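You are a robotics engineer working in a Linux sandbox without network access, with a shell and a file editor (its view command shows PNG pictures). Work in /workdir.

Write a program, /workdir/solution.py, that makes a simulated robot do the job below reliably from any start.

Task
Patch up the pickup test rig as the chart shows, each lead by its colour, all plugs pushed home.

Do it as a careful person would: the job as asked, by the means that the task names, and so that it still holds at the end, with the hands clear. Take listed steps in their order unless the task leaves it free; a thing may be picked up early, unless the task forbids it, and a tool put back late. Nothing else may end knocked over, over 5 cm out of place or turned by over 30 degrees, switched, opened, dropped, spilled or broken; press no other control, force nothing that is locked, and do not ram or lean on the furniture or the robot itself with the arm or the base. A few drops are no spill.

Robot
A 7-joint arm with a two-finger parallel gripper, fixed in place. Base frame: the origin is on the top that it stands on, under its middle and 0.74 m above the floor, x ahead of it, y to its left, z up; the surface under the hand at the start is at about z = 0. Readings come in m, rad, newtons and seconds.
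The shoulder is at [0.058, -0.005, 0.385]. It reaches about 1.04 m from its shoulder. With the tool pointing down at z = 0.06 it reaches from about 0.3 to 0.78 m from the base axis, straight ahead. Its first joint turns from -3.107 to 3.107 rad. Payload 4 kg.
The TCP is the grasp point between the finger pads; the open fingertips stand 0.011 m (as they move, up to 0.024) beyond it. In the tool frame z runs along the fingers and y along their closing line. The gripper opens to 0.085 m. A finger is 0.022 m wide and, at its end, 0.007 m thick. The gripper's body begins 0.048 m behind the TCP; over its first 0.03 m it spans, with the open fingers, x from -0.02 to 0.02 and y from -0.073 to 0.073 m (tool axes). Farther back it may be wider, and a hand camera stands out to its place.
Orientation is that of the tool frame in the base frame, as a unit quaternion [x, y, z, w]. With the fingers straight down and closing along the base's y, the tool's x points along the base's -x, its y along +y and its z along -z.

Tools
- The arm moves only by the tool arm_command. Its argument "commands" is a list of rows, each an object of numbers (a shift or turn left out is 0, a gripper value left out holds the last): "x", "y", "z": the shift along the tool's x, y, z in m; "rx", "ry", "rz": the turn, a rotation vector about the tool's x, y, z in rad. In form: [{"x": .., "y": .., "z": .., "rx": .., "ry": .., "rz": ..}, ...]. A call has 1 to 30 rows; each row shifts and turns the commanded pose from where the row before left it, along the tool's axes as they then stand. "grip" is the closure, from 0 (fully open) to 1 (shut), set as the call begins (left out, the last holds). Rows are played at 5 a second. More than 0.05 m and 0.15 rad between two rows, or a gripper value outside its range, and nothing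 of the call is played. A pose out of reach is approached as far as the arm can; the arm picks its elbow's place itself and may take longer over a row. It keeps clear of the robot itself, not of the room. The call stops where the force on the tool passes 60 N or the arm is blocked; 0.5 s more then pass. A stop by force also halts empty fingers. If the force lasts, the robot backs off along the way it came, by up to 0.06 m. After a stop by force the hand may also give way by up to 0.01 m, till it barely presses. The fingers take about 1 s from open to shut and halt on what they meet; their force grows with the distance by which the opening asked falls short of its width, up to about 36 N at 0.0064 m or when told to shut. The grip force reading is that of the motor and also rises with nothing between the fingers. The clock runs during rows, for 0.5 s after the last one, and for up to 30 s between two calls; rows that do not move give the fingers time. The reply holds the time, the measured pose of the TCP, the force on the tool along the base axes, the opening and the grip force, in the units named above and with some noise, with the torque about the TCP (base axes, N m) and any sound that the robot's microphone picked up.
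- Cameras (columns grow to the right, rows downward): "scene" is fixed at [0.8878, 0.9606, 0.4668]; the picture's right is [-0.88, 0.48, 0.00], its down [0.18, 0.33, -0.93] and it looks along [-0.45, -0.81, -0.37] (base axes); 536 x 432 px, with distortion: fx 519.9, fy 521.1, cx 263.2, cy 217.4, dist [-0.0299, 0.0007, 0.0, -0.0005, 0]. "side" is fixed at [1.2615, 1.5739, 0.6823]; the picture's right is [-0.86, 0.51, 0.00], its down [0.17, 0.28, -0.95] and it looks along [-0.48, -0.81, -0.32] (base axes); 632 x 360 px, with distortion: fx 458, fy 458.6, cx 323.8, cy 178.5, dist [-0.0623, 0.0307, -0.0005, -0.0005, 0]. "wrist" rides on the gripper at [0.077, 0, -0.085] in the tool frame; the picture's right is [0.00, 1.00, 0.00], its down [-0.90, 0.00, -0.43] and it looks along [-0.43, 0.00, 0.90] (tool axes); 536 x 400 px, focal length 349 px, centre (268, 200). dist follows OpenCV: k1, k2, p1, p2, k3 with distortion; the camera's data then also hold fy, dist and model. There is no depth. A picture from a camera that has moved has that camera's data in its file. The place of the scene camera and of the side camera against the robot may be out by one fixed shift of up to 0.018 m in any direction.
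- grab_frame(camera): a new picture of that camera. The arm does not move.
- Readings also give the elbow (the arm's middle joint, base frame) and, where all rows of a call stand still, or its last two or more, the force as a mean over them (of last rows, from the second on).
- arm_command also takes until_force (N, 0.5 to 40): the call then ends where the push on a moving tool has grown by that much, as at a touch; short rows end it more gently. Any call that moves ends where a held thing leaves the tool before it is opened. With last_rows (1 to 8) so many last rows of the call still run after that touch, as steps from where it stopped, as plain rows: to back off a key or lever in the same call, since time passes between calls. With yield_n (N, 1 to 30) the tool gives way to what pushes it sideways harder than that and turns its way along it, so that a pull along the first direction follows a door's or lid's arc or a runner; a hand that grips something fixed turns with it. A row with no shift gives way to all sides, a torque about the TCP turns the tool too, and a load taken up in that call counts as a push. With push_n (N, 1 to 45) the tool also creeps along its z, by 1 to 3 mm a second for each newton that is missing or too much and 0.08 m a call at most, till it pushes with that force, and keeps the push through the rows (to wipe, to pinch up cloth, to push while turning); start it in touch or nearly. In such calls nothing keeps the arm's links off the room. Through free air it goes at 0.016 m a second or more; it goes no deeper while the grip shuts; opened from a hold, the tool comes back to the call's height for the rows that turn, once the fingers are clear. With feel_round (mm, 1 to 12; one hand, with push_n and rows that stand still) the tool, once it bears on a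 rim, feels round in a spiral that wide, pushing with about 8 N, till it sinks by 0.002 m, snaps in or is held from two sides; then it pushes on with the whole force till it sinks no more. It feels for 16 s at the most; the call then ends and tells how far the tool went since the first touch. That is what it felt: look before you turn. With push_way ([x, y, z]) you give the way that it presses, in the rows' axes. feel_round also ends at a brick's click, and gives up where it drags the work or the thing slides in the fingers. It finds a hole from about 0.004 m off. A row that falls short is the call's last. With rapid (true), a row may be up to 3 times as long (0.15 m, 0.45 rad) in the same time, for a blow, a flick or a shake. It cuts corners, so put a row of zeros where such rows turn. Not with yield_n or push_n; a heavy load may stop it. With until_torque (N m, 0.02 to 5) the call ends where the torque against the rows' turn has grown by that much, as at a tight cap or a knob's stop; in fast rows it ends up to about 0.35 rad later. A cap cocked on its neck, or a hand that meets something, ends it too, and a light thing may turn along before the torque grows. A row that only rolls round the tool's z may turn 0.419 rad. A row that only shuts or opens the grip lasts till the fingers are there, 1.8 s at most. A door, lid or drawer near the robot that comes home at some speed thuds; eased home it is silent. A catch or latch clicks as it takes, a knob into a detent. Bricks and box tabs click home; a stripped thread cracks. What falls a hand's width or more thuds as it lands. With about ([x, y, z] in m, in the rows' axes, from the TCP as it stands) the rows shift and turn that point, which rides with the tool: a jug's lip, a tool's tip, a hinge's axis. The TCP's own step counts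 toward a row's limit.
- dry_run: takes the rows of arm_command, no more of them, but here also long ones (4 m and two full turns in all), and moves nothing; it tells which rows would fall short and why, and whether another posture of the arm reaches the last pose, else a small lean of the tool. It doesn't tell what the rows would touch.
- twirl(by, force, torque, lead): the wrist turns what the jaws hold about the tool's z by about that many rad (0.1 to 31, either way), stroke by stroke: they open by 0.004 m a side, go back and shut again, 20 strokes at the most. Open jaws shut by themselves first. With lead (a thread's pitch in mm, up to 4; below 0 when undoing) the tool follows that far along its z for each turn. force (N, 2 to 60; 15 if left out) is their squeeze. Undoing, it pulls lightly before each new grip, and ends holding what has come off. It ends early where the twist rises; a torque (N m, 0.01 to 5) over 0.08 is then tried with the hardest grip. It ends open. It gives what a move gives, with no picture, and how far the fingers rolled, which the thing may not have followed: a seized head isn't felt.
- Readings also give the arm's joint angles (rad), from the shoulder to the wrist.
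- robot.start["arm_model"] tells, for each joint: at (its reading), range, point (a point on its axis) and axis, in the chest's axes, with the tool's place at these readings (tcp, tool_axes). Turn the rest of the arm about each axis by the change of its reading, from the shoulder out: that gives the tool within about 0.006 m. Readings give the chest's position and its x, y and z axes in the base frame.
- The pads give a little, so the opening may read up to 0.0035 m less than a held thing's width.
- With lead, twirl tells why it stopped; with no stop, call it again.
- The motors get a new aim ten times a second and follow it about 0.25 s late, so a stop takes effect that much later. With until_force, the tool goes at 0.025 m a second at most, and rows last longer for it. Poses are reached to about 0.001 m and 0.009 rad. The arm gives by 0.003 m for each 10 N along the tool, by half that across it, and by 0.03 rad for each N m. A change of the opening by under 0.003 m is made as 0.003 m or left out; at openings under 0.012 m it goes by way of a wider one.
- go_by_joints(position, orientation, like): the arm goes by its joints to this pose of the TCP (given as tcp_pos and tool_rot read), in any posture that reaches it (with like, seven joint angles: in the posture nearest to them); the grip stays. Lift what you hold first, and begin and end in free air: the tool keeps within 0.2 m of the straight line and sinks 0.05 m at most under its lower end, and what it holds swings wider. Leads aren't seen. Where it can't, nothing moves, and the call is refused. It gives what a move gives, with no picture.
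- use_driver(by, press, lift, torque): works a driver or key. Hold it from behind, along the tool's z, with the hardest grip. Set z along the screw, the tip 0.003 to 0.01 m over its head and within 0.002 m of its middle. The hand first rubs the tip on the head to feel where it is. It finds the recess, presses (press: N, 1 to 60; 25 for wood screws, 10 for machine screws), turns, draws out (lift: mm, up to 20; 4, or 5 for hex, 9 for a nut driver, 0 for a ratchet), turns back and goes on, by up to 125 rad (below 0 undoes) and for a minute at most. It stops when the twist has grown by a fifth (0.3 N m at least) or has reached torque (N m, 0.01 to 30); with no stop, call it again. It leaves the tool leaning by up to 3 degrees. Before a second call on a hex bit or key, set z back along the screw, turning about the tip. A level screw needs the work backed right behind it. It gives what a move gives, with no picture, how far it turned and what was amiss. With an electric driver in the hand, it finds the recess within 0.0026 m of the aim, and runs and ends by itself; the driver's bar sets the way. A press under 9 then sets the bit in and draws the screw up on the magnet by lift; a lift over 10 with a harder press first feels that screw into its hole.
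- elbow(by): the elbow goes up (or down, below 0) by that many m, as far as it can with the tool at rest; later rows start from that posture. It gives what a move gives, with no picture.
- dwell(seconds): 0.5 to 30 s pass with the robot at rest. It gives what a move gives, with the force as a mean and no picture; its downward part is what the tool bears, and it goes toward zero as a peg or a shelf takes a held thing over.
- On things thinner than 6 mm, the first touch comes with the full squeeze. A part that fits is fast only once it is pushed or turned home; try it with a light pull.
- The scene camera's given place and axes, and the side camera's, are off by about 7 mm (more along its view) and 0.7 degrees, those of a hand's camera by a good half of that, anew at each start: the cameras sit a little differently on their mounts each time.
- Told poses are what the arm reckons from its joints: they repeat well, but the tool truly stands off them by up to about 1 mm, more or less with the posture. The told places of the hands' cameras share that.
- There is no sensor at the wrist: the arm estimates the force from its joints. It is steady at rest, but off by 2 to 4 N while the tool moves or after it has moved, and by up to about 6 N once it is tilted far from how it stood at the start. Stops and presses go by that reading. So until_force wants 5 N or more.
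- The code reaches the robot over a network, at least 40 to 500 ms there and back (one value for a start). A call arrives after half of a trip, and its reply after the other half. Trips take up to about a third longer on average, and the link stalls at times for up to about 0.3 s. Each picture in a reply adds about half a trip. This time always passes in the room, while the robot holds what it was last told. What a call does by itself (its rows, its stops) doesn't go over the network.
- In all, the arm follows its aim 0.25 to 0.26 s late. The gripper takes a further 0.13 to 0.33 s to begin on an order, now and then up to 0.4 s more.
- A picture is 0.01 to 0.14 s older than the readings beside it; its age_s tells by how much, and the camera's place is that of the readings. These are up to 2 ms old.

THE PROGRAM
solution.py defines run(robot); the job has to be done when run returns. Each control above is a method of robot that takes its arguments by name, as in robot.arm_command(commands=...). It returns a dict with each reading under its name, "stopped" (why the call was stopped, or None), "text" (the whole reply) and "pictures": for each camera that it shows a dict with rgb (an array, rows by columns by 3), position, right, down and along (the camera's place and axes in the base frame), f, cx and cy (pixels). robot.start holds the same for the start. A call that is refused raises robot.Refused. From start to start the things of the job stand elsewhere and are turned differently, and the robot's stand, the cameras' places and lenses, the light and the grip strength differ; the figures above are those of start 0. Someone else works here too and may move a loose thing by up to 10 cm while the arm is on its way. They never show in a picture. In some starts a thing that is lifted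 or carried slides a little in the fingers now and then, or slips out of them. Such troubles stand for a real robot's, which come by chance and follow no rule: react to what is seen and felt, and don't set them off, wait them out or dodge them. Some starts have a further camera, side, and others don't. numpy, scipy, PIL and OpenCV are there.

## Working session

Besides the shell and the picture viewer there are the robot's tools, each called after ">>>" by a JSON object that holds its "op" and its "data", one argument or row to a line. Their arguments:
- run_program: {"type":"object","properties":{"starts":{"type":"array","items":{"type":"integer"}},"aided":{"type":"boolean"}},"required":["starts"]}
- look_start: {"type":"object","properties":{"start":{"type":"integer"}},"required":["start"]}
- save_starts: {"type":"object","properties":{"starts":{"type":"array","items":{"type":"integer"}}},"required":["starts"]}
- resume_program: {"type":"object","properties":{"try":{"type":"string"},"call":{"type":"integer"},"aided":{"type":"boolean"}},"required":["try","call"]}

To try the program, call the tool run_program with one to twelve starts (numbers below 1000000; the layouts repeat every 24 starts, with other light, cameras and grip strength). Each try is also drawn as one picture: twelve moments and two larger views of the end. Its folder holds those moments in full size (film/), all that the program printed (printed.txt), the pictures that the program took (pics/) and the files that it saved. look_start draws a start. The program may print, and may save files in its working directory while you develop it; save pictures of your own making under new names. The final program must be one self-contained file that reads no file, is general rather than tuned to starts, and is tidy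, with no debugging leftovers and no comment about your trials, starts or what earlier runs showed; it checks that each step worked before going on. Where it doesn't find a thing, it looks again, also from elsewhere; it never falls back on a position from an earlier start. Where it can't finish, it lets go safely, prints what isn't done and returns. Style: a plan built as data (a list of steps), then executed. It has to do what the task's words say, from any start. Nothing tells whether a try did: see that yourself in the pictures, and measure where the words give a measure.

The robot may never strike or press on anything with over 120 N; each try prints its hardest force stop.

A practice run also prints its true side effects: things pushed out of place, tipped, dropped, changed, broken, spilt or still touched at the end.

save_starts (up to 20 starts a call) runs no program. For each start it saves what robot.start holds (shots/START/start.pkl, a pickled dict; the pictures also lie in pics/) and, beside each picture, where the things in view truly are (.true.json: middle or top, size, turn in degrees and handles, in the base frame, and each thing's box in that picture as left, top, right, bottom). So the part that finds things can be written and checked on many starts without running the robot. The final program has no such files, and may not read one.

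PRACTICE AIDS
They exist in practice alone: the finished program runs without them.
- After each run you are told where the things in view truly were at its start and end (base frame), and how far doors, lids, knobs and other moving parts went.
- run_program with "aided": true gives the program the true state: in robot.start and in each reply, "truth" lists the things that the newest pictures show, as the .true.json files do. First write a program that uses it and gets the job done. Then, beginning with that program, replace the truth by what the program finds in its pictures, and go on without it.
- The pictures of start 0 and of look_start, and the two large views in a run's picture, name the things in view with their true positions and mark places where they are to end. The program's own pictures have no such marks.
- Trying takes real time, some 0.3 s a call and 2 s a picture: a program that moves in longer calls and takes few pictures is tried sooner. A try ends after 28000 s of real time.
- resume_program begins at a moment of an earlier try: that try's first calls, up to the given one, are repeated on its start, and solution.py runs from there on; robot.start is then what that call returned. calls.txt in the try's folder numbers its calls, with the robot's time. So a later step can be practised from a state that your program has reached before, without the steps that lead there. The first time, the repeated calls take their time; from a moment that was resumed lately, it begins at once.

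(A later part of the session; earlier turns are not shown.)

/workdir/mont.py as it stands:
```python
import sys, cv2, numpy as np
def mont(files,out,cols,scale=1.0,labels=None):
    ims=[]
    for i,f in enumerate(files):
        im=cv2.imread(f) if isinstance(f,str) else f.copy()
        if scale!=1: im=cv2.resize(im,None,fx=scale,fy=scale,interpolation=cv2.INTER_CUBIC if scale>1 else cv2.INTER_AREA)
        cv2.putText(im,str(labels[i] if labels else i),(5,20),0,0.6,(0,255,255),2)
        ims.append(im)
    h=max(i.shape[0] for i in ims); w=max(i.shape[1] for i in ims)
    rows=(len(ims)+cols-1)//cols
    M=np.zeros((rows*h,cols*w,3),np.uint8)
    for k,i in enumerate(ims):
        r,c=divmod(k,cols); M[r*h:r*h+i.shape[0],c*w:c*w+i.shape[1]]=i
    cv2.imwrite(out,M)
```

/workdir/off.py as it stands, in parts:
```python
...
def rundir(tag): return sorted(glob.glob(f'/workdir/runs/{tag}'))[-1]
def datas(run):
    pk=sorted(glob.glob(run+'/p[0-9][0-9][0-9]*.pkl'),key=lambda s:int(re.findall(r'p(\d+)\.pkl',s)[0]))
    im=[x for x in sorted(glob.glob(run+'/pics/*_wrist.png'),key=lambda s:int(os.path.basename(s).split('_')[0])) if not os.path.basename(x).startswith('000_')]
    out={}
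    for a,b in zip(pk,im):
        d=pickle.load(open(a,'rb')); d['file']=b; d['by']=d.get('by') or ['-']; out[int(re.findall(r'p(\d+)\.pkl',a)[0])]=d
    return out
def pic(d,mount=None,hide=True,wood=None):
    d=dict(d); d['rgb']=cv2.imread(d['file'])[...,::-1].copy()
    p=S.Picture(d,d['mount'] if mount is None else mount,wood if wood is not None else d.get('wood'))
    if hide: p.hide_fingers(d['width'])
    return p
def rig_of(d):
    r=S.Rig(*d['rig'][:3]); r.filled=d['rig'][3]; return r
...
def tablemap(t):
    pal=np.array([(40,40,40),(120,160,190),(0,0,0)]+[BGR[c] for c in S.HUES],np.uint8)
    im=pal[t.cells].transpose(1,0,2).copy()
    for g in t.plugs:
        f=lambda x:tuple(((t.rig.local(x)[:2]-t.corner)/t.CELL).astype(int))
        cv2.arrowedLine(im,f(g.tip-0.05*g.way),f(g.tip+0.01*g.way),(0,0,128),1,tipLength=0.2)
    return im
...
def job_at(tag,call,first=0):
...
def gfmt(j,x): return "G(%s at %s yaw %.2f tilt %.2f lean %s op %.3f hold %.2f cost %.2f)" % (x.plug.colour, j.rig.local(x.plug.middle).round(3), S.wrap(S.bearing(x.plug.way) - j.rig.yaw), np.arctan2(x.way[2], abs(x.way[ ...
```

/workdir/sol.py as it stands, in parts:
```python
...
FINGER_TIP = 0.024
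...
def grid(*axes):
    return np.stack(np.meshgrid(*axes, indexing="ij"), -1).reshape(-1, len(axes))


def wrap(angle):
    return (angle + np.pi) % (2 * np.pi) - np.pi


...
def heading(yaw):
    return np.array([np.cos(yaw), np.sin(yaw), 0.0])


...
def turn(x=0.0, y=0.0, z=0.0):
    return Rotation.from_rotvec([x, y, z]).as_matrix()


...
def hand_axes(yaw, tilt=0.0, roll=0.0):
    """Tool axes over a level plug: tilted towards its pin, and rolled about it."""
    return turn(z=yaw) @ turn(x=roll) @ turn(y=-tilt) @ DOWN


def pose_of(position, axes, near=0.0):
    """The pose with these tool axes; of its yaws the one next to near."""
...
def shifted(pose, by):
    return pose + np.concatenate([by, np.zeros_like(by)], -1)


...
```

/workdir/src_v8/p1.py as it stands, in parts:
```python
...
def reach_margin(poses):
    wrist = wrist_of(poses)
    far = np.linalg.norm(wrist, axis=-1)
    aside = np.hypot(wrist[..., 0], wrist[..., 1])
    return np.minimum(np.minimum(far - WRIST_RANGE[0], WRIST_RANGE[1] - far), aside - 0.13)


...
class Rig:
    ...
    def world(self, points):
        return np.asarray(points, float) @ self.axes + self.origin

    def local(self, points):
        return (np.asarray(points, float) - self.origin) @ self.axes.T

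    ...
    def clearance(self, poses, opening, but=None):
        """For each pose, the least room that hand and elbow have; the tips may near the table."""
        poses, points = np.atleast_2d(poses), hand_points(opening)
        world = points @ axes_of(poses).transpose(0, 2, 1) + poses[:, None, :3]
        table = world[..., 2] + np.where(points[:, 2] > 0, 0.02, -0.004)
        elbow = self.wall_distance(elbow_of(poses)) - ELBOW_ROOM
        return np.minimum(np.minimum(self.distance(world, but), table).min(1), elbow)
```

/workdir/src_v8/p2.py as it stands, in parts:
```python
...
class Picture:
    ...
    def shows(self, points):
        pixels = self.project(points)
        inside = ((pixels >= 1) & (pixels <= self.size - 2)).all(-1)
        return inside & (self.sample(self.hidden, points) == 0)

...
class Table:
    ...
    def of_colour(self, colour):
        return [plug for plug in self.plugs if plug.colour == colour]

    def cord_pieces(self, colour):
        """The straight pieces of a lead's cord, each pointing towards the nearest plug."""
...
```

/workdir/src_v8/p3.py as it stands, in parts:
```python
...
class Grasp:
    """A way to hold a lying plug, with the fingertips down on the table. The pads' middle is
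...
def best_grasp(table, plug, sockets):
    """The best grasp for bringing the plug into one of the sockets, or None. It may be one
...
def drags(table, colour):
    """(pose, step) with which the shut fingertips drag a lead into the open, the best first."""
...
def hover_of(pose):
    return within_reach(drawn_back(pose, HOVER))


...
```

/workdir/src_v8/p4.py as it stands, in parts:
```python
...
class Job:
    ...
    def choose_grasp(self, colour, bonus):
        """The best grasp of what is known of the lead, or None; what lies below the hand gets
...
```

>>> {"op": "run_program", "data": {
  "starts": [220,235,223,229,230,234,239,219,224,228,216,221]
}}

```text
start 220: the program ran to its end; ended at 1166 s after 529 calls; force stops 0; side effects: none; picture: runs/027_start220/film.png
truly, at the start (base frame, m): white patch lead middle [0.136, 0.272, 0.003]; white plug middle [0.161, 0.179, 0.006], turned -130.0 degrees; white plug middle [0.197, 0.197, 0.006], turned -100.0 degrees; red patch lead middle [0.258, -0.203, 0.002]; red plug middle [0.272, -0.131, 0.006], turned -3.0 degrees; red plug middle [0.312, -0.126, 0.006], turned -165.0 degrees; yellow patch lead middle [0.243, 0.369, 0.004]; yellow plug middle [0.212, 0.278, 0.005], turned -7.0 degrees; yellow plug middle [0.251, 0.272, 0.005], turned -7.0 degrees; blue patch lead middle [0.232, -0.354, 0.003]; blue plug middle [0.22, -0.256, 0.006], turned -178.0 degrees; blue plug middle [0.25, -0.263, 0.006], turned 39.0 degrees; green patch lead middle [0.294, 0.393, 0.003]; green plug middle [0.334, 0.305, 0.006], turned -122.0 degrees; green plug middle [0.366, 0.328, 0.006], turned -87.0 degrees; purple patch lead middle [0.285, -0.321, 0.004]
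truly, at the end (base frame, m): white patch lead middle [0.245, 0.201, 0.021]; white plug middle [0.335, 0.161, 0.042], turned 88.0 degrees; white plug middle [0.335, 0.233, 0.042], turned 90.0 degrees; red patch lead middle [0.251, 0.163, 0.024]; red plug middle [0.335, 0.197, 0.042], turned 92.0 degrees; red plug middle [0.335, 0.089, 0.042], turned -128.0 degrees; yellow patch lead middle [0.261, 0.033, 0.024]; yellow plug middle [0.335, 0.125, 0.042], turned 90.0 degrees; yellow plug middle [0.335, -0.055, 0.042], turned 89.0 degrees; blue patch lead middle [0.264, -0.003, 0.025]; blue plug middle [0.335, 0.053, 0.042], turned 92.0 degrees; blue plug middle [0.335, -0.091, 0.042], turned -90.0 degrees; green patch lead middle [0.262, -0.056, 0.025]; green plug middle [0.335, 0.017, 0.042], turned 90.0 degrees; green plug middle [0.335, -0.127, 0.042], turned 94.0 degrees; purple patch lead middle [0.262, -0.079, 0.02]
plug_in blue 2 - the plug has turned too far in the fingers
All leads are plugged in.

start 235: the program ran to its end; ended at 1585 s after 614 calls; force stops 0; side effects: none; picture: runs/027_start235/film.png
truly, at the start (base frame, m): white patch lead middle [0.253, 0.259, 0.009]; white plug middle [0.267, 0.166, 0.005], turned -164.0 degrees; white plug middle [0.306, 0.176, 0.006], turned -164.0 degrees; red patch lead middle [0.332, -0.203, 0.002]; red plug middle [0.278, -0.127, 0.006], turned -12.0 degrees; red plug middle [0.312, -0.106, 0.006], turned -143.0 degrees; yellow patch lead middle [0.302, 0.344, 0.003]; yellow plug middle [0.231, 0.277, 0.006], turned 156.0 degrees; yellow plug middle [0.264, 0.255, 0.006], turned 168.0 degrees; blue patch lead middle [0.185, -0.224, 0.003]; blue plug middle [0.175, -0.127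, 0.006], turned -168.0 degrees; blue plug middle [0.215, -0.132, 0.006], turned -17.0 degrees; green patch lead middle [0.446, 0.447, 0.003]; green plug middle [0.412, 0.357, 0.006], turned -166.0 degrees; green plug middle [0.451, 0.35, 0.006], turned -136.0 degrees; purple patch lead middle [0.473, -0.334, 0.003]
truly, at the end (base frame, m): white patch lead middle [0.27, 0.187, 0.028]; white plug middle [0.335, 0.161, 0.042], turned 89.0 degrees; white plug middle [0.335, 0.233, 0.042], turned 90.0 degrees; red patch lead middle [0.245, 0.155, 0.04]; red plug middle [0.335, 0.197, 0.042], turned -93.0 degrees; red plug middle [0.335, 0.089, 0.042], turned -97.0 degrees; yellow patch lead middle [0.263, 0.032, 0.027]; yellow plug middle [0.335, 0.125, 0.042], turned -86.0 degrees; yellow plug middle [0.335, -0.055, 0.042], turned 91.0 degrees; blue patch lead middle [0.259, -0.017, 0.027]; blue plug middle [0.335, -0.091, 0.042], turned -92.0 degrees; blue plug middle [0.335, 0.053, 0.042], turned 91.0 degrees; green patch lead middle [0.25, -0.057, 0.023]; green plug middle [0.335, -0.127, 0.042], turned 2.0 degrees; green plug middle [0.335, 0.017, 0.042], turned -77.0 degrees; purple patch lead middle [0.263, -0.079, 0.024]
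plug_in white 1 - no clear way leads there
plug_in blue 1 - the plug is not in the fingers as it should be
plug_in blue 1 - the plug is not in the fingers as it should be
plug_in blue 1 - the plug is not in the fingers as it should be
All leads are plugged in.

start 223: the program ran to its end; ended at 977 s after 436 calls; force stops 0; side effects: none; picture: runs/027_start223/film.png
truly, at the start (base frame, m): white patch lead middle [0.194, 0.149, 0.003]; white plug middle [0.198, 0.052, 0.006], turned -128.0 degrees; yellow patch lead middle [0.259, 0.123, 0.003]; yellow plug middle [0.27, 0.026, 0.006], turned -83.0 degrees; yellow plug middle [0.308, 0.039, 0.006], turned -129.0 degrees; blue patch lead middle [0.266, -0.366, 0.003]; blue plug middle [0.243, -0.271, 0.006], turned -160.0 degrees; blue plug middle [0.283, -0.27, 0.006], turned -9.0 degrees; green patch lead middle [0.273, 0.238, 0.003]; green plug middle [0.26, 0.142, 0.006], turned 139.0 degrees; green plug middle [0.3, 0.144, 0.006], turned -79.0 degrees; purple patch lead middle [0.378, -0.52, 0.003]; purple plug middle [0.341, -0.431, 0.006], turned -92.0 degrees; purple plug middle [0.38, -0.423, 0.006], turned -137.0 degrees; patch chart middle [0.572, -0.071, 0.183], turned -88.0 degrees
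truly, at the end (base frame, m): white patch lead middle [0.289, 0.005, 0.035]; white plug middle [0.335, 0.083, 0.042], turned -90.0 degrees; white plug middle [0.335, 0.011, 0.042], turned 89.0 degrees; red patch lead middle [0.272, -0.019, 0.028]; red plug middle [0.335, -0.061, 0.042], turned -92.0 degrees; red plug middle [0.335, 0.047, 0.042], turned 93.0 degrees; yellow patch lead middle [0.256, -0.118, 0.021]; yellow plug middle [0.335, -0.205, 0.042], turned -90.0 degrees; yellow plug middle [0.335, -0.025, 0.042], turned 90.0 degrees; blue patch lead middle [0.263, -0.156, 0.019]; blue plug middle [0.335, -0.241, 0.042], turned -94.0 degrees; blue plug middle [0.335, -0.097, 0.042], turned -92.0 degrees; green patch lead middle [0.27, -0.193, 0.023]; green plug middle [0.335, -0.133, 0.042], turned 86.0 degrees; green plug middle [0.335, -0.277, 0.042], turned 87.0 degrees; purple patch lead middle [0.25, -0.241, 0.021]
All leads are plugged in.

start 229: the program ran to its end; ended at 977 s after 420 calls; force stops 0; side effects: none; picture: runs/027_start229/film.png
truly, at the start (base frame, m): white patch lead middle [0.21, 0.244, 0.003]; white plug middle [0.139, 0.179, 0.006], turned 154.0 degrees; white plug middle [0.171, 0.156, 0.006], turned -48.0 degrees; red patch lead middle [0.177, -0.364, 0.003]; red plug middle [0.134, -0.277, 0.006], turned -61.0 degrees; red plug middle [0.173, -0.268, 0.006], turned -147.0 degrees; yellow patch lead middle [0.262, 0.272, 0.004]; yellow plug middle [0.242, 0.173, 0.006], turned 176.0 degrees; yellow plug middle [0.287, 0.18, 0.005], turned -179.0 degrees; blue patch lead middle [0.25, -0.335, 0.003]; blue plug middle [0.225, -0.241, 0.006], turned -159.0 degrees; blue plug middle [0.265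, -0.239, 0.006], turned -7.0 degrees; green patch lead middle [0.426, 0.369, 0.003]; green plug middle [0.393, 0.278, 0.006], turned -165.0 degrees; green plug middle [0.433, 0.273, 0.006], turned -135.0 degrees; purple patch lead middle [0.415, -0.421, 0.003]
truly, at the end (base frame, m): white patch lead middle [0.26, 0.153, 0.029]; white plug middle [0.335, 0.111, 0.042], turned -90.0 degrees; white plug middle [0.335, 0.183, 0.042], turned -90.0 degrees; red patch lead middle [0.247, 0.1, 0.021]; red plug middle [0.335, 0.147, 0.042], turned 100.0 degrees; red plug middle [0.335, 0.039, 0.042], turned 92.0 degrees; yellow patch lead middle [0.267, -0.018, 0.025]; yellow plug middle [0.335, 0.075, 0.042], turned -89.0 degrees; yellow plug middle [0.335, -0.105, 0.042], turned -88.0 degrees; blue patch lead middle [0.278, -0.068, 0.025]; blue plug middle [0.335, -0.141, 0.042], turned 123.0 degrees; blue plug middle [0.335, 0.003, 0.042], turned -90.0 degrees; green patch lead middle [0.251, -0.107, 0.021]; green plug middle [0.335, -0.177, 0.042], turned -88.0 degrees; green plug middle [0.335, -0.033, 0.042], turned -83.0 degrees; purple patch lead middle [0.262, -0.132, 0.022]
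All leads are plugged in.

start 230: the program ran to its end; ended at 1058 s after 415 calls; force stops 0; side effects: none; picture: runs/027_start230/film.png
truly, at the start (base frame, m): white patch lead middle [0.154, 0.207, 0.003]; white plug middle [0.153, 0.11, 0.006], turned -145.0 degrees; white plug middle [0.192, 0.118, 0.006], turned -115.0 degrees; red patch lead middle [0.201, -0.325, 0.004]; red plug middle [0.162, -0.236, 0.005], turned 11.0 degrees; red plug middle [0.201, -0.228, 0.005], turned 10.0 degrees; yellow patch lead middle [0.256, 0.28, 0.003]; yellow plug middle [0.211, 0.194, 0.006], turned -54.0 degrees; yellow plug middle [0.248, 0.183, 0.006], turned -174.0 degrees; blue patch lead middle [0.241, -0.363, 0.003]; blue plug middle [0.243, -0.266, 0.006], turned 83.0 degrees; blue plug middle [0.282, -0.275, 0.006], turned -20.0 degrees; green patch lead middle [0.279, 0.345, 0.004]; green plug middle [0.256, 0.25, 0.005], turned 174.0 degrees; green plug middle [0.295, 0.252, 0.005], turned 179.0 degrees; purple patch lead middle [0.365, -0.419, 0.003]
truly, at the end (base frame, m): white patch lead middle [0.301, 0.115, 0.037]; white plug middle [0.335, 0.183, 0.042], turned -90.0 degrees; white plug middle [0.335, 0.111, 0.042], turned -90.0 degrees; red patch lead middle [0.265, 0.071, 0.024]; red plug middle [0.335, 0.039, 0.042], turned 92.0 degrees; red plug middle [0.335, 0.147, 0.042], turned 91.0 degrees; yellow patch lead middle [0.258, -0.017, 0.031]; yellow plug middle [0.335, 0.075, 0.042], turned -87.0 degrees; yellow plug middle [0.335, -0.105, 0.042], turned 81.0 degrees; blue patch lead middle [0.267, -0.053, 0.02]; blue plug middle [0.335, -0.141, 0.042], turned -93.0 degrees; blue plug middle [0.335,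 0.003, 0.042], turned -96.0 degrees; green patch lead middle [0.263, -0.092, 0.018]; green plug middle [0.335, -0.033, 0.042], turned 88.0 degrees; green plug middle [0.335, -0.177, 0.042], turned -88.0 degrees; purple patch lead middle [0.265, -0.126, 0.022]
All leads are plugged in.

start 234: the program ran to its end; ended at 959 s after 423 calls; force stops 0; side effects: none; picture: runs/027_start234/film.png
truly, at the start (base frame, m): white patch lead middle [0.169, 0.157, 0.003]; white plug middle [0.155, 0.061, 0.006], turned -153.0 degrees; white plug middle [0.195, 0.064, 0.006], turned -123.0 degrees; red patch lead middle [0.121, -0.386, 0.003]; red plug middle [0.159, -0.298, 0.006], turned -111.0 degrees; red plug middle [0.192, -0.321, 0.006], turned 163.0 degrees; yellow patch lead middle [0.261, 0.264, 0.003]; yellow plug middle [0.251, 0.168, 0.006], turned -123.0 degrees; yellow plug middle [0.291, 0.172, 0.006], turned -144.0 degrees; blue patch lead middle [0.266, -0.504, 0.003]; blue plug middle [0.23, -0.414, 0.006], turned -152.0 degrees; blue plug middle [0.269, -0.407, 0.006], turned -1.0 degrees; green patch lead middle [0.428, 0.283, 0.003]; green plug middle [0.395, 0.192, 0.006], turned -165.0 degrees; green plug middle [0.434, 0.186, 0.006], turned -135.0 degrees; purple patch lead middle [0.381, -0.516, 0.003]
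truly, at the end (base frame, m): white patch lead middle [0.246, 0.051, 0.019]; white plug middle [0.335, 0.011, 0.042], turned -82.0 degrees; white plug middle [0.335, 0.083, 0.042], turned -89.0 degrees; red patch lead middle [0.256, -0.011, 0.025]; red plug middle [0.335, -0.061, 0.042], turned -99.0 degrees; red plug middle [0.335, 0.047, 0.042], turned 92.0 degrees; yellow patch lead middle [0.279, -0.117, 0.017]; yellow plug middle [0.335, -0.025, 0.042], turned 87.0 degrees; yellow plug middle [0.335, -0.205, 0.042], turned 63.0 degrees; blue patch lead middle [0.265, -0.155, 0.019]; blue plug middle [0.335, -0.241, 0.042], turned 97.0 degrees; blue plug middle [0.335, -0.097, 0.042], turned -89.0 degrees; green patch lead middle [0.251, -0.205, 0.021]; green plug middle [0.335, -0.277, 0.042], turned -84.0 degrees; green plug middle [0.335, -0.133, 0.042], turned -90.0 degrees; purple patch lead middle [0.261, -0.23, 0.02]
All leads are plugged in.

start 239: the program ran to its end; ended at 922 s after 375 calls; force stops 0; side effects: none; picture: runs/027_start239/film.png
truly, at the start (base frame, m): white patch lead middle [0.313, -0.048, 0.002]; white plug middle [0.272, -0.093, 0.006], turned 114.0 degrees; white plug middle [0.283, -0.131, 0.006], turned -87.0 degrees; red patch lead middle [-0.001, -0.357, 0.003]; red plug middle [0.008, -0.261, 0.006], turned 177.0 degrees; red plug middle [0.047, -0.273, 0.006], turned -120.0 degrees; yellow patch lead middle [0.381, 0.068, 0.003]; yellow plug middle [0.331, -0.015, 0.006], turned 165.0 degrees; yellow plug middle [0.369, -0.028, 0.006], turned -113.0 degrees; blue patch lead middle [-0.025, -0.416, 0.004]; blue plug middle [0.045, -0.349, 0.006], turned -53.0 degrees; blue plug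 middle [0.067, -0.382, 0.005], turned -59.0 degrees; green patch lead middle [0.531, 0.046, 0.003]; green plug middle [0.456, -0.015, 0.006], turned 164.0 degrees; green plug middle [0.487, -0.04, 0.006], turned -166.0 degrees; purple patch lead middle [-0.05, -0.52, 0.003]
truly, at the end (base frame, m): white patch lead middle [0.307, -0.121, 0.018]; white plug middle [0.366, -0.108, 0.042], turned -129.0 degrees; white plug middle [0.315, -0.158, 0.042], turned 18.0 degrees; red patch lead middle [0.243, -0.106, 0.021]; red plug middle [0.341, -0.133, 0.042], turned 45.0 degrees; red plug middle [0.264, -0.209, 0.042], turned -134.0 degrees; yellow patch lead middle [0.194, -0.224, 0.016]; yellow plug middle [0.29, -0.184, 0.042], turned -114.0 degrees; yellow plug middle [0.163, -0.311, 0.042], turned -133.0 degrees; blue patch lead middle [0.148, -0.229, 0.019]; blue plug middle [0.137, -0.337, 0.042], turned -139.0 degrees; blue plug middle [0.239, -0.235, 0.042], turned -140.0 degrees; green patch lead middle [0.104, -0.265, 0.024]; green plug middle [0.214, -0.26, 0.042], turned 43.0 degrees; green plug middle [0.112, -0.362, 0.042], turned -134.0 degrees; purple patch lead middle [0.077, -0.277, 0.019]
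All leads are plugged in.

start 219: the program ran to its end; ended at 919 s after 366 calls; force stops 0; side effects: none; picture: runs/027_start219/film.png
truly, at the start (base frame, m): white patch lead middle [0.459, 0.524, 0.003]; white plug middle [0.396, 0.451, 0.006], turned 174.0 degrees; white plug middle [0.43, 0.432, 0.006], turned -156.0 degrees; red patch lead middle [0.066, 0.167, 0.003]; red plug middle [0.115, 0.25, 0.006], turned -118.0 degrees; red plug middle [0.145, 0.223, 0.006], turned 156.0 degrees; yellow patch lead middle [0.636, 0.43, 0.003]; yellow plug middle [0.539, 0.424, 0.006], turned 156.0 degrees; yellow plug middle [0.55, 0.386, 0.006], turned 135.0 degrees; blue patch lead middle [0.17, 0.093, 0.003]; blue plug middle [0.203, 0.185, 0.006], turned 166.0 degrees; blue plug middle [0.237, 0.164, 0.006], turned -42.0 degrees; green patch lead middle [0.76, 0.446, 0.003]; green plug middle [0.704, 0.367, 0.006], turned -180.0 degrees; green plug middle [0.741, 0.351, 0.006], turned -150.0 degrees; purple patch lead middle [0.235, -0.201, 0.003]
truly, at the end (base frame, m): white patch lead middle [0.494, 0.358, 0.021]; white plug middle [0.578, 0.317, 0.042], turned -107.0 degrees; white plug middle [0.528, 0.266, 0.042], turned -130.0 degrees; red patch lead middle [0.455, 0.319, 0.022]; red plug middle [0.553, 0.291, 0.042], turned -138.0 degrees; red plug middle [0.477, 0.215, 0.042], turned -146.0 degrees; yellow patch lead middle [0.393, 0.224, 0.017]; yellow plug middle [0.502, 0.24, 0.042], turned -99.0 degrees; yellow plug middle [0.375, 0.113, 0.042], turned -126.0 degrees; blue patch lead middle [0.339, 0.186, 0.019]; blue plug middle [0.349, 0.088, 0.042], turned 49.0 degrees; blue plug middle [0.451, 0.189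, 0.042], turned -144.0 degrees; green patch lead middle [0.318, 0.163, 0.027]; green plug middle [0.426, 0.164, 0.042], turned -130.0 degrees; green plug middle [0.324, 0.062, 0.042], turned -131.0 degrees; purple patch lead middle [0.293, 0.149, 0.02]
All leads are plugged in.

start 224: the program ran to its end; ended at 749 s after 346 calls; force stops 0; side effects: none; picture: runs/027_start224/film.png
truly, at the start (base frame, m): white patch lead middle [0.048, 0.663, 0.003]; white plug middle [0.071, 0.569, 0.006], turned -132.0 degrees; white plug middle [0.107, 0.586, 0.006], turned -102.0 degrees; red patch lead middle [0.228, 0.146, 0.002]; red plug middle [0.209, 0.235, 0.006], turned -7.0 degrees; red plug middle [0.248, 0.243, 0.006], turned -161.0 degrees; yellow patch lead middle [0.257, 0.601, 0.007]; yellow plug middle [0.182, 0.541, 0.006], turned 165.0 degrees; yellow plug middle [0.214, 0.517, 0.006], turned 144.0 degrees; blue patch lead middle [0.301, 0.007, 0.003]; blue plug middle [0.234, 0.077, 0.006], turned -137.0 degrees; blue plug middle [0.268, 0.098, 0.006], turned 19.0 degrees; green patch lead middle [0.262, 0.742, 0.003]; green plug middle [0.259, 0.646, 0.006], turned -158.0 degrees; green plug middle [0.298, 0.652, 0.006], turned -75.0 degrees; purple patch lead middle [0.452, -0.002, 0.003]
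truly, at the end (base frame, m): white patch lead middle [0.252, 0.533, 0.019]; white plug middle [0.335, 0.583, 0.042], turned 53.0 degrees; white plug middle [0.335, 0.511, 0.042], turned -85.0 degrees; red patch lead middle [0.248, 0.503, 0.021]; red plug middle [0.335, 0.547, 0.042], turned -91.0 degrees; red plug middle [0.335, 0.439, 0.042], turned -97.0 degrees; yellow patch lead middle [0.272, 0.391, 0.016]; yellow plug middle [0.335, 0.475, 0.042], turned 87.0 degrees; yellow plug middle [0.335, 0.295, 0.042], turned 71.0 degrees; blue patch lead middle [0.267, 0.341, 0.019]; blue plug middle [0.335, 0.259, 0.042], turned 94.0 degrees; blue plug middle [0.335, 0.403, 0.042], turned 96.0 degrees; green patch lead middle [0.264, 0.291, 0.025]; green plug middle [0.335, 0.367, 0.042], turned -75.0 degrees; green plug middle [0.335, 0.223, 0.042], turned -87.0 degrees; purple patch lead middle [0.251, 0.26, 0.02]
All leads are plugged in.

start 228: the program ran to its end; ended at 768 s after 366 calls; force stops 0; side effects: none; picture: runs/027_start228/film.png
truly, at the start (base frame, m): white patch lead middle [0.651, 0.208, 0.003]; white plug middle [0.556, 0.189, 0.006], turned 140.0 degrees; white plug middle [0.572, 0.152, 0.006], turned 137.0 degrees; red patch lead middle [0.181, 0.285, 0.003]; red plug middle [0.252, 0.35, 0.006], turned -164.0 degrees; red plug middle [0.273, 0.316, 0.006], turned 139.0 degrees; yellow patch lead middle [0.714, 0.227, 0.005]; yellow plug middle [0.635, 0.289, 0.005], turned -117.0 degrees; yellow plug middle [0.622, 0.245, 0.006], turned -112.0 degrees; blue patch lead middle [0.173, 0.158, 0.003]; blue plug middle [0.27, 0.171, 0.006], turned 106.0 degrees; blue plug middle [0.266, 0.131, 0.006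], turned -108.0 degrees; green patch lead middle [0.738, 0.22, 0.005]; green plug middle [0.643, 0.192, 0.006], turned 85.0 degrees; green plug middle [0.668, 0.16, 0.005], turned 117.0 degrees; purple patch lead middle [0.099, 0.206, 0.003]
truly, at the end (base frame, m): white patch lead middle [0.604, 0.204, 0.021]; white plug middle [0.633, 0.115, 0.042], turned 3.0 degrees; white plug middle [0.561, 0.115, 0.042], turned -174.0 degrees; red patch lead middle [0.546, 0.204, 0.023]; red plug middle [0.597, 0.115, 0.042], turned -1.0 degrees; red plug middle [0.489, 0.115, 0.042], turned 177.0 degrees; yellow patch lead middle [0.438, 0.192, 0.023]; yellow plug middle [0.525, 0.115, 0.042], turned 0.0 degrees; yellow plug middle [0.345, 0.115, 0.042], turned -175.0 degrees; blue patch lead middle [0.382, 0.2, 0.02]; blue plug middle [0.453, 0.115, 0.042], turned 179.0 degrees; blue plug middle [0.309, 0.115, 0.042], turned 178.0 degrees; green patch lead middle [0.346, 0.201, 0.023]; green plug middle [0.273, 0.115, 0.042], turned -3.0 degrees; green plug middle [0.417, 0.115, 0.042], turned -176.0 degrees; purple patch lead middle [0.311, 0.202, 0.027]
All leads are plugged in.

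start 216: the program ran to its end; ended at 828 s after 380 calls; force stops 0; side effects: none; picture: runs/027_start216/film.png
truly, at the start (base frame, m): white patch lead middle [0.512, 0.418, 0.003]; white plug middle [0.45, 0.343, 0.006], turned 175.0 degrees; white plug middle [0.485, 0.324, 0.006], turned -155.0 degrees; red patch lead middle [0.22, 0.036, 0.003]; red plug middle [0.266, 0.121, 0.006], turned -146.0 degrees; red plug middle [0.297, 0.095, 0.006], turned 158.0 degrees; yellow patch lead middle [0.608, 0.386, 0.003]; yellow plug middle [0.542, 0.315, 0.006], turned -160.0 degrees; yellow plug middle [0.576, 0.295, 0.006], turned 178.0 degrees; blue patch lead middle [0.259, -0.016, 0.003]; blue plug middle [0.338, 0.04, 0.006], turned 134.0 degrees; blue plug middle [0.354, 0.003, 0.006], turned -80.0 degrees; green patch lead middle [0.862, 0.344, 0.003]; green plug middle [0.776, 0.299, 0.006], turned 153.0 degrees; green plug middle [0.802, 0.268, 0.006], turned -177.0 degrees; purple patch lead middle [0.262, -0.222, 0.003]
truly, at the end (base frame, m): white patch lead middle [0.562, 0.286, 0.02]; white plug middle [0.598, 0.195, 0.042], turned 40.0 degrees; white plug middle [0.649, 0.246, 0.042], turned 35.0 degrees; red patch lead middle [0.521, 0.242, 0.024]; red plug middle [0.547, 0.144, 0.042], turned 50.0 degrees; red plug middle [0.624, 0.221, 0.042], turned 51.0 degrees; yellow patch lead middle [0.463, 0.154, 0.017]; yellow plug middle [0.573, 0.17, 0.042], turned -105.0 degrees; yellow plug middle [0.445, 0.042, 0.042], turned -125.0 degrees; blue patch lead middle [0.413, 0.129, 0.018]; blue plug middle [0.522, 0.119, 0.042], turned 76.0 degrees; blue plug middle [0.42, 0.017, 0.042], turned -150.0 degrees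; green patch lead middle [0.388, 0.082, 0.024]; green plug middle [0.496, 0.093, 0.042], turned -134.0 degrees; green plug middle [0.394, -0.009, 0.042], turned -120.0 degrees; purple patch lead middle [0.361, 0.058, 0.022]
All leads are plugged in.

start 221: the program ran to its end; ended at 780 s after 375 calls; force stops 0; side effects: none; picture: runs/027_start221/film.png
truly, at the start (base frame, m): white patch lead middle [0.74, -0.312, 0.003]; white plug middle [0.741, -0.215, 0.006], turned 39.0 degrees; white plug middle [0.702, -0.223, 0.006], turned 175.0 degrees; red patch lead middle [0.252, 0.186, 0.003]; red plug middle [0.312, 0.11, 0.006], turned 118.0 degrees; red plug middle [0.276, 0.093, 0.006], turned 42.0 degrees; yellow patch lead middle [0.657, -0.256, 0.002]; yellow plug middle [0.582, -0.191, 0.006], turned 82.0 degrees; yellow plug middle [0.571, -0.229, 0.006], turned -168.0 degrees; blue patch lead middle [0.292, 0.058, 0.004]; blue plug middle [0.39, 0.071, 0.006], turned 85.0 degrees; blue plug middle [0.384, 0.032, 0.006], turned -133.0 degrees; green patch lead middle [0.581, -0.61, 0.003]; green plug middle [0.527, -0.529, 0.006], turned 69.0 degrees; green plug middle [0.499, -0.558, 0.006], turned 99.0 degrees; purple patch lead middle [0.27, 0.013, 0.003]
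truly, at the end (base frame, m): white patch lead middle [0.569, -0.279, 0.02]; white plug middle [0.478, -0.315, 0.042], turned -44.0 degrees; white plug middle [0.529, -0.366, 0.042], turned -43.0 degrees; red patch lead middle [0.528, -0.239, 0.023]; red plug middle [0.504, -0.341, 0.042], turned -36.0 degrees; red plug middle [0.427, -0.264, 0.042], turned 138.0 degrees; yellow patch lead middle [0.436, -0.169, 0.032]; yellow plug middle [0.326, -0.162, 0.042], turned 89.0 degrees; yellow plug middle [0.452, -0.289, 0.042], turned -52.0 degrees; blue patch lead middle [0.41, -0.125, 0.022]; blue plug middle [0.402, -0.239, 0.042], turned -46.0 degrees; blue plug middle [0.3, -0.137, 0.042], turned 135.0 degrees; green patch lead middle [0.581, -0.61, 0.003]; green plug middle [0.527, -0.529, 0.006], turned 69.0 degrees; green plug middle [0.499, -0.558, 0.006], turned 99.0 degrees; purple patch lead middle [0.322, -0.113, 0.036]
plug_in purple 1 - there is no place to lay the lead
plug_in green 1 - the lead is not seen anywhere within reach
plug_in green 1 - the lead is not seen anywhere within reach
plug_in green 1 - the lead is not seen anywhere within reach
plug_in green 1 - the lead is not seen anywhere within reach
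plug_in green 2 - the lead is not seen anywhere within reach
plug_in green 2 - the lead is not seen anywhere within reach
plug_in green 2 - the lead is not seen anywhere within reach
plug_in green 2 - the lead is not seen anywhere within reach
plug_in green 1 - the lead is not seen anywhere within reach
plug_in green 1 - the lead is not seen anywhere within reach
plug_in green 1 - the lead is not seen anywhere within reach
plug_in green 1 - the lead is not seen anywhere within reach
plug_in green 2 - the lead is not seen anywhere within reach
plug_in green 2 - the lead is not seen anywhere within reach
plug_in green 2 - the lead is not seen anywhere within reach
plug_in green 2 - the lead is not seen anywhere within reach
plug_in green 1 - the lead is not seen anywhere within reach
plug_in green 1 - the lead is not seen anywhere within reach
plug_in green 1 - the lead is not seen anywhere within reach
plug_in green 1 - the lead is not seen anywhere within reach
plug_in green 2 - the lead has been tried too often
plug_in green 2 - the lead has been tried too often
plug_in green 2 - the lead has been tried too often
plug_in green 2 - the lead has been tried too often
Not done: green.
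```

```bash
cd /workdir; grep -n "green" runs/027_start221/log.txt | head -12 | cut -c1-200; grep -n "calibrate\|order_of" runs/027_start221/log.txt | tail -2 | cut -c1-250; cat > t49.py <<'EOF'
from off import *
j=job_at('027_start221',400)
print(j.rig.origin,j.rig.yaw)
print(j.rig.local(np.array([[0.527,-0.529,0],[0.499,-0.558,0],[0.581,-0.61,0]])))
print([(p.colour,j.rig.local(p.middle).round(3)) for p in j.table.plugs])
cv2.imwrite('tmp/m.png',tablemap(j.table))
EOF
python3 t49.py
```

```text
31: = read_chart (_, _) {'white': [0, 2], 'red': [1, 4], 'yellow': [3, 8], 'blue': [5, 9], 'green': [6, 10], 'purple': [7, 11]}
40:= order_of_leads (_, {'white': [0, 2], 'red': [1, 4], 'yellow': [3, 8], 'blue': [5, 9], 'green': [6, 10], 'purple': [7, 11]}) (yellow, white, red, blue, purple, green)
504:> plug_in (green, 1)
505: > close_in (green)
506: > drag_out (green)
512:> plug_in (green, 1)
513: > close_in (green)
514: > drag_out (green)
520:> plug_in (green, 1)
521: > close_in (green)
522: > drag_out (green)
528:> plug_in (green, 1)
27:  = calibrate ['12:0-11', '5:0-5', '5:6-11', '12:0-11'] [-1.1  1.3 -4.7 -2.4 -3.1  0.6] 0.26 [ 0.382  -0.2335] 3.9309
40:= order_of_leads (_, {'white': [0, 2], 'red': [1, 4], 'yellow': [3, 8], 'blue': [5, 9], 'green': [6, 10], 'purple': [7, 11]}) (yellow, white, red, blue, purple, green)
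[ 0.382  -0.2335  0.    ] 3.9309003710916293
[[-0.311  -0.1076  0.    ]
 [-0.3116 -0.1479  0.    ]
 [-0.4064 -0.1271  0.    ]]
[('green', array([-0.317, -0.107,  0.006])), ('green', array([-0.317, -0.147,  0.006]))]
```

View /workdir/tmp/m.png

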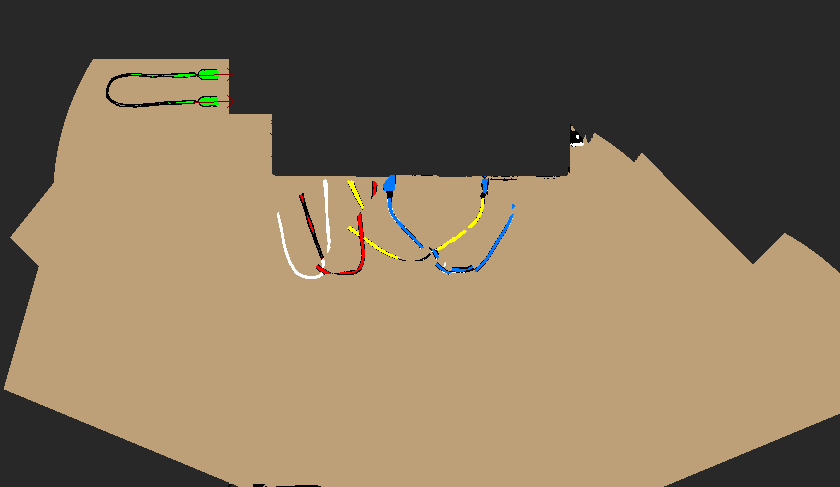

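```bash
cd /workdir && ls runs/027_start221/ | head; ls runs/027_start221/film | head -20; cat > t49.py <<'EOF'
from off import *
D=datas(rundir('027_start221'))
ks=[k for k,d in D.items() if d['by'][0] in('scan','measure_rig','read_chart')]
rig=rig_of(D[max(D)]); P=rig.world([-0.34,-0.13,0])
ims=[];lb=[]
for k in ks:
    p=pic(D[k],hide=False)
    if p.shows(P[None])[0]: ims.append(cv2.imread(D[k]['file'])); lb.append(str(k))
print(lb)
s=cv2.imread(rundir('027_start221')+'/pics/000_scene.png'); ims=ims[:3]+[cv2.resize(s,(536,400))]; lb=lb[:3]+['scene']
mont(ims,'tmp/m.png',2,1.0,lb)
EOF
python3 t49.py; for r in 021_start53 025_start149 026_start173; do grep -A7 "> drag_out" runs/$r/log.txt | cut -c1-150 | head -9; done
```

```text
calls.txt
film
film.png
log.txt
p001.pkl
p006.pkl
p008.pkl
p011.pkl
p015.pkl
p018.pkl
00_0s.png
01_30s.png
02_76s.png
03_103s.png
04_132s.png
05_167s.png
06_246s.png
07_311s.png
08_391s.png
09_490s.png
10_678s.png
11_780s.png
['18', '22', '27', '59', '61', '63', '113', '163', '289', '291']
 > drag_out (green)
    #292 t=595 n=1 adz=[-0.318, -0.0917, 0.0861] F=[-0.5, -0.2, 0.1] w=0.0000 q=[-0.7, 1.3, 0.1, 0.5, 0.1, 1.3, -0.0]  
    #293 t=596 n=0 adz=[-0.3173, -0.0916, 0.1087] F=[0.0, 0.5, 0.2] w=0.0000 q=[-0.7, 1.3, 0.1, 0.5, 0.1, 1.3, 0.0]  
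    #294 t=597 n=0 adz=[-0.3297, -0.0931, 0.1094] F=[-0.1, -1.6, -1.0] w=0.0000 q=[-0.6, 1.3, 0.2, 0.6, 0.2, 1.2, 0.1]  
    #295 t=598 n=0 adz=[-0.3305, -0.0929, 0.0801] F=[-1.0, -1.6, -0.5] w=0.0000 q=[-0.6, 1.3, 0.2, 0.6, 0.2, 1.1, 0.0]  
    #296 t=600 n=5 adz=[-0.3354, -0.1108, 0.0373] F=[-1.1, -1.5, 0.6] w=0.0000 q=[-0.6, 1.4, 0.2, 0.6, 0.2, 1.1, 0.0]  
    #297 t=603 n=13 adz=[-0.3378, -0.1159, 0.0242] F=[-1.0, 1.3, 4.4] w=0.0000 q=[-0.6, 1.4, 0.2, 0.6, 0.2, 1.1, 0.1]  
  = touch_down ([0.5392, -0.5543, 0.0248, -3.6652, -0.3464, 0.2]) -0.0009
 > drag_out (green)
    #277 t=624 n=1 adz=[-0.0542, 0.0184, 0.12] F=[-0.5, 0.3, -0.7] w=0.0000 q=[-0.6, 0.7, -0.1, 1.8, 0.1, 0.6, 1.3]  
    #278 t=626 n=0 adz=[-0.053, 0.0182, 0.1905] F=[-0.9, -0.9, 0.7] w=0.0000 q=[-0.6, 0.6, -0.0, 1.8, 0.0, 0.7, 1.4]  
    #279 t=631 n=0 adz=[-0.335, -0.0791, 0.1895] F=[-0.5, 0.7, -1.6] w=0.0000 q=[-0.5, 1.2, 0.3, 0.6, 0.3, 1.3, -0.0]  
    #280 t=632 n=0 adz=[-0.3353, -0.0793, 0.0739] F=[0.0, 0.6, -2.5] w=0.0000 q=[-0.5, 1.4, 0.3, 0.6, 0.3, 1.1, -0.1]  
    #281 t=634 n=5 adz=[-0.3418, -0.1044, 0.0348] F=[-0.2, 0.9, -2.9] w=0.0000 q=[-0.5, 1.5, 0.3, 0.6, 0.3, 1.1, -0.1]  
    #282 t=637 n=13 adz=[-0.3447, -0.1134, 0.022] F=[-1.1, 2.1, 1.8] w=0.0000 q=[-0.5, 1.5, 0.3, 0.5, 0.3, 1.1, -0.1]  
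  = touch_down ([0.5458, -0.5562, 0.0238, -3.6652, -0.5196, 0.3]) -0.0024
 > drag_out (green)
    #282 t=682 n=1 adz=[0.181, 0.0283, 0.1196] F=[1.2, -1.8, 0.1] w=0.0000 q=[-0.4, 0.6, -0.0, 2.3, 0.1, 0.4, 1.1]  
    #283 t=684 n=0 adz=[0.181, 0.0278, 0.1901] F=[0.8, -0.4, -1.3] w=0.0000 q=[-0.4, 0.4, -0.0, 2.3, 0.0, 0.7, 1.2]  
    #284 t=692 n=0 adz=[-0.3977, -0.0883, 0.1899] F=[-0.2, -1.2, 0.1] w=0.0000 q=[-0.5, 1.1, 0.3, 0.8, 0.2, 0.8, -1.1]  
    #285 t=694 n=0 adz=[-0.3976, -0.0875, 0.0755] F=[0.3, -1.5, 0.1] w=0.0000 q=[-0.5, 1.3, 0.4, 0.8, 0.2, 0.7, -1.2]  
    #286 t=696 n=5 adz=[-0.4162, -0.1066, 0.0375] F=[1.6, -0.8, -0.2] w=0.0000 q=[-0.6, 1.4, 0.4, 0.7, 0.2, 0.7, -1.1]  
    #287 t=699 n=13 adz=[-0.4221, -0.1125, 0.0265] F=[-0.2, -0.1, 0.2] w=0.0000 q=[-0.6, 1.5, 0.4, 0.6, 0.2, 0.7, -1.1] stopped in row 13: the force o
  = touch_down ([0.6026, -0.6097, 0.026, -4.7124, -0.6, 0.0]) 0.0001
--
```

View /workdir/tmp/m.png

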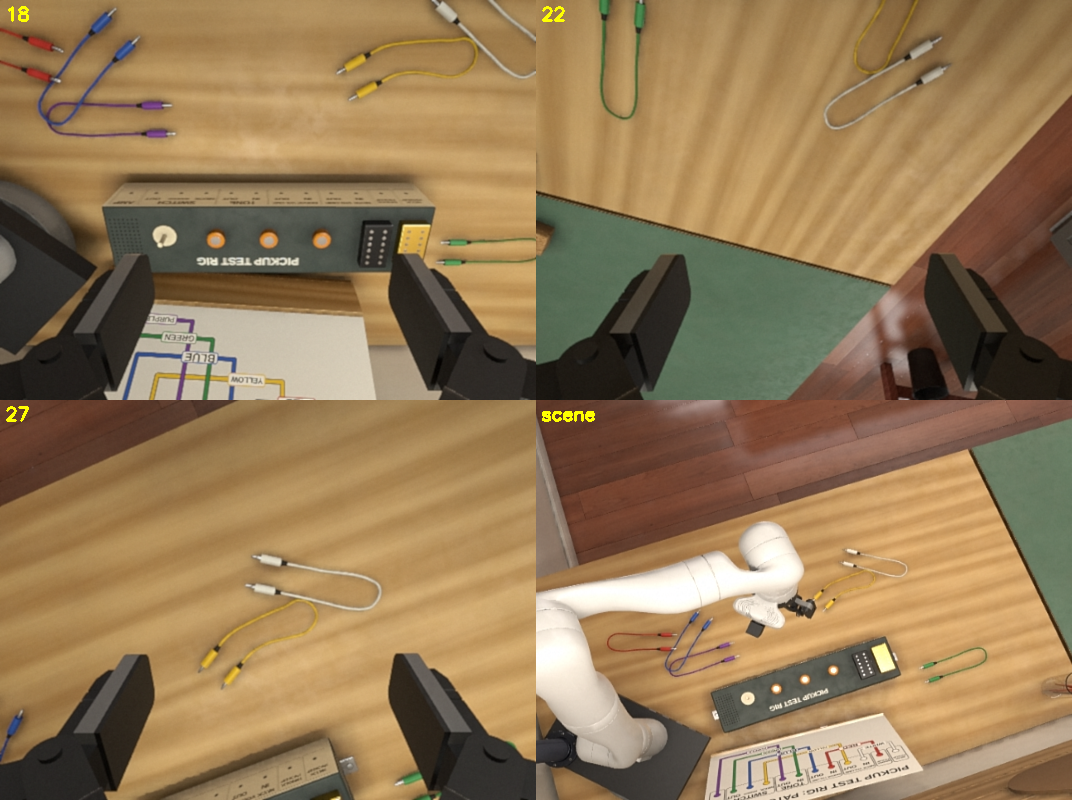

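```bash
cd /workdir && sed -n 500,520p runs/027_start221/log.txt | cut -c1-160; cat > t49.py <<'EOF'
from off import *
import itertools
j=job_at('027_start221',400); t=j.table; rig=j.rig
print('pieces',len(t.cord_pieces('green')), 'cells',(t.cells==t.CODES['green']).sum())
print('drags',len(S.drags(t,'green')))
for p in t.of_colour('green'):
    print(rig.local(p.middle).round(3), gfmt(j,S.best_grasp(t,p,[6,10])))
    rows=[]
    for tilt,back,fl,roll in itertools.product(np.arange(-0.7,0.71,0.087),(0.028,0.034,0.041),(0,1),np.arange(-0.48,0.5,0.08)):
        g=S.Grasp(p,tilt,roll,back,0.018,fl)
        rows.append((float(S.reach_margin(g.pose)),float(rig.clearance([g.pose,S.hover_of(g.pose)],0.018).min()),g.hold,tilt,roll,back,fl))
    R=np.array(rows); R=R[(R[:,0]>0)&(R[:,1]>0.004)]
    print(R[np.argsort(-R[:,2])][:6].round(3))
EOF
python3 t49.py
```

```text
    #311 t=649 n=1 adz=[0.1928, 0.0213, 0.0634] F=[-1.2, 0.1, -1.1] w=0.0196 q=[-0.6, 0.8, -0.1, 2.4, 0.0, 0.1, 1.3]  
    #312 t=651 n=6 adz=[0.1812, 0.0207, 0.1229] F=[-1.3, -0.9, -1.5] w=0.0196 q=[-0.6, 0.6, -0.1, 2.4, 0.0, 0.4, 1.3]  
    #313 picture ['push_home', 'plug_in']
  = seat_in (_, 11) 0.0009
> plug_in (green, 1)
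 > close_in (green)
 > drag_out (green)
 ! drag_out the lead is not seen anywhere within reach
! plug_in the lead is not seen anywhere within reach
> recover ()
 > let_go ()
    #314 t=656 n=1 adz=[0.1813, 0.021, 0.1235] F=[-1.0, -1.5, -1.6] w=0.0196 q=[-0.6, 0.6, -0.1, 2.4, 0.0, 0.4, 1.3]  
> plug_in (green, 1)
 > close_in (green)
 > drag_out (green)
 ! drag_out the lead is not seen anywhere within reach
! plug_in the lead is not seen anywhere within reach
> recover ()
 > let_go ()
    #315 t=660 n=1 adz=[0.1814, 0.0211, 0.1233] F=[-0.8, -1.2, -2.2] w=0.0196 q=[-0.6, 0.6, -0.1, 2.4, 0.0, 0.4, 1.2]  
> plug_in (green, 1)
pieces 6 cells 440
drags 0
[-0.317 -0.107  0.006] None
[[ 0.004  0.007  0.341 -0.004  0.24   0.028  0.   ]
 [ 0.027  0.005  0.154 -0.091  0.24   0.034  0.   ]
 [ 0.02   0.01   0.129 -0.091  0.24   0.041  0.   ]
 [ 0.002  0.007  0.09  -0.004  0.32   0.028  0.   ]
 [ 0.025  0.004  0.012 -0.091  0.32   0.034  0.   ]
 [ 0.018  0.011  0.012 -0.091  0.32   0.041  0.   ]]
[-0.317 -0.147  0.006] None
[]
```

```bash
cd /workdir && cat > t49.py <<'EOF'
from off import *
import itertools
D=datas(rundir('027_start221'))
for call in (22,27,63,163,291):
    j=job_at('027_start221',call); t=j.table; rig=j.rig
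    P=t.cord_pieces('green'); dr=S.drags(t,'green')
    print(call,rig.local(pic(D[call]).position).round(2),'pieces',len(P), 'cells',(t.cells==t.CODES['green']).sum(),'drags',len(dr), gfmt(j,j.choose_grasp('green',0.4)))
    for pose,step in dr[:3]: print('   ',rig.local(pose[:3]).round(3),pose[3:].round(2),(rig.axes@step).round(2))
print([rig.local(p.middle).round(3)[:2].tolist() for p in P])
EOF
python3 t49.py
```

```text
22 [-0.15  0.04  0.47] pieces 13 cells 370 drags 0 None
27 [-0.25  0.28  0.47] pieces 13 cells 370 drags 0 None
63 [0.05 0.28 0.47] pieces 6 cells 440 drags 0 None
163 [-0.15  0.44  0.36] pieces 6 cells 440 drags 0 None
291 [0.05 0.36 0.47] pieces 6 cells 440 drags 0 None
[[-0.372, -0.147], [-0.36, -0.147], [-0.355, -0.107], [-0.355, -0.148], [-0.35, -0.148], [-0.344, -0.148]]
```

```bash
cd /workdir && cat > t49.py <<'EOF'
from off import *
import itertools
from sol import *
for tag,call in (('027_start221',22),('026_start173',281)):
    j=job_at(tag,call); t=j.table; rig=j.rig
    print(tag,rig.origin,rig.yaw,[rig.local(p.middle).round(3)[:2].tolist() for p in t.of_colour('green')+t.cord_pieces('green')])
    print(len(drags(t,'green')))
j=job_at('027_start221',22); t=j.table; rig=j.rig
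pts=rig.world([[a,d,0] for a in (-0.317,-0.34,-0.36,-0.38,-0.4,-0.42,-0.44) for d in (-0.107,)])
for P in pts:
    best=[]
    for yaw, lean, spin in grid(np.arange(12) * np.pi / 6, [0, 0.2, 0.4, 0.6,0.75],np.arange(4) * np.pi / 2):
        axes, way = hand_axes(yaw, -lean) @ turn(z=spin), heading(yaw)
        edge = 0.007 if abs(np.sin(spin)) > 0.5 else 0.011
        tip = hand_axes(yaw, -lean) @ [-edge, 0, FINGER_TIP]
        pose, step = shifted(pose_of(-tip, axes), P - 0.012 * way), 0.11 * way
        m=min(reach_margin(pose), reach_margin(shifted(pose, step)))
        if m>0:
            c=rig.clearance([hover_of(pose), pose, shifted(pose, step)], 0.0)
            best.append((min(m-0.005,c.min()-0.008),m,*c,wrap(yaw-rig.yaw),lean,spin))
    best.sort(reverse=True); print(rig.local(P).round(3)); print(np.array(best[:2]).round(3))
EOF
python3 t49.py
```

```text
027_start221 [ 0.382  -0.2335  0.    ] 3.9309003710916293 [[-0.316, -0.108], [-0.4, -0.148], [-0.391, -0.148], [-0.387, -0.148], [-0.381, -0.148], [-0.377, -0.148], [-0.369, -0.107], [-0.366, -0.148], [-0.362, -0.148], [-0.357, -0.148], [-0.354, -0.108], [-0.352, -0.148], [-0.344, -0.108], [-0.338, -0.149]]
0
026_start173 [ 0.382  -0.2333  0.    ] 3.93229353108968 [[-0.316, -0.107], [-0.456, -0.11], [-0.453, -0.109], [-0.448, -0.149], [-0.443, -0.107], [-0.439, -0.151], [-0.435, -0.106], [-0.431, -0.106], [-0.428, -0.152], [-0.425, -0.107], [-0.42, -0.152], [-0.416, -0.107], [-0.411, -0.107], [-0.405, -0.152], [-0.403, -0.108], [-0.398, -0.151], [-0.396, -0.109], [-0.392, -0.151], [-0.388, -0.109], [-0.383, -0.151], [-0.381, -0.11], [-0.376, -0.151], [-0.373, -0.151], [-0.369, -0.151], [-0.367, -0.11], [-0.365, -0.11], [-0.362, -0.11], [-0.359, -0.11], [-0.357, -0.11], [-0.351, -0.111], [-0.345, -0.111]]
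5
[-0.317 -0.107  0.   ]
[[ 0.     0.02   0.016  0.008  0.009 -2.884  0.75   4.712]
 [-0.     0.03   0.013  0.008  0.012 -2.884  0.6    4.712]]
[-0.34  -0.107  0.   ]
[[ 0.002  0.007  0.031  0.012  0.012 -2.884  0.6    4.712]
 [-0.001  0.004  0.032  0.013  0.016 -2.884  0.4    4.712]]
[-0.36  -0.107  0.   ]
[[-0.004  0.086  0.025  0.009  0.004 -2.36   0.75   4.712]
 [-0.006  0.069  0.032  0.012  0.002 -2.36   0.6    4.712]]
[-0.38  -0.107  0.   ]
[[ 0.008  0.016  0.033  0.016  0.016 -2.36   0.4    4.712]
 [ 0.003  0.013  0.017  0.011  0.011 -2.36   0.4    3.142]]
[-0.4   -0.107  0.   ]
[[ 0.008  0.028  0.027  0.016  0.016 -2.36   0.6    3.142]
 [ 0.005  0.028  0.027  0.013  0.016 -2.36   0.6    0.   ]]
[-0.42  -0.107  0.   ]
[[ 0.006  0.027  0.034  0.014  0.014 -2.36   0.75   0.   ]
 [ 0.004  0.01   0.056  0.012  0.012 -2.36   0.6    4.712]]
[-0.44  -0.107  0.   ]
[[ 0.004  0.038  0.028  0.012  0.012 -1.837  0.6    4.712]
 [ 0.003  0.008  0.039  0.014  0.014 -2.36   0.75   0.   ]]
```

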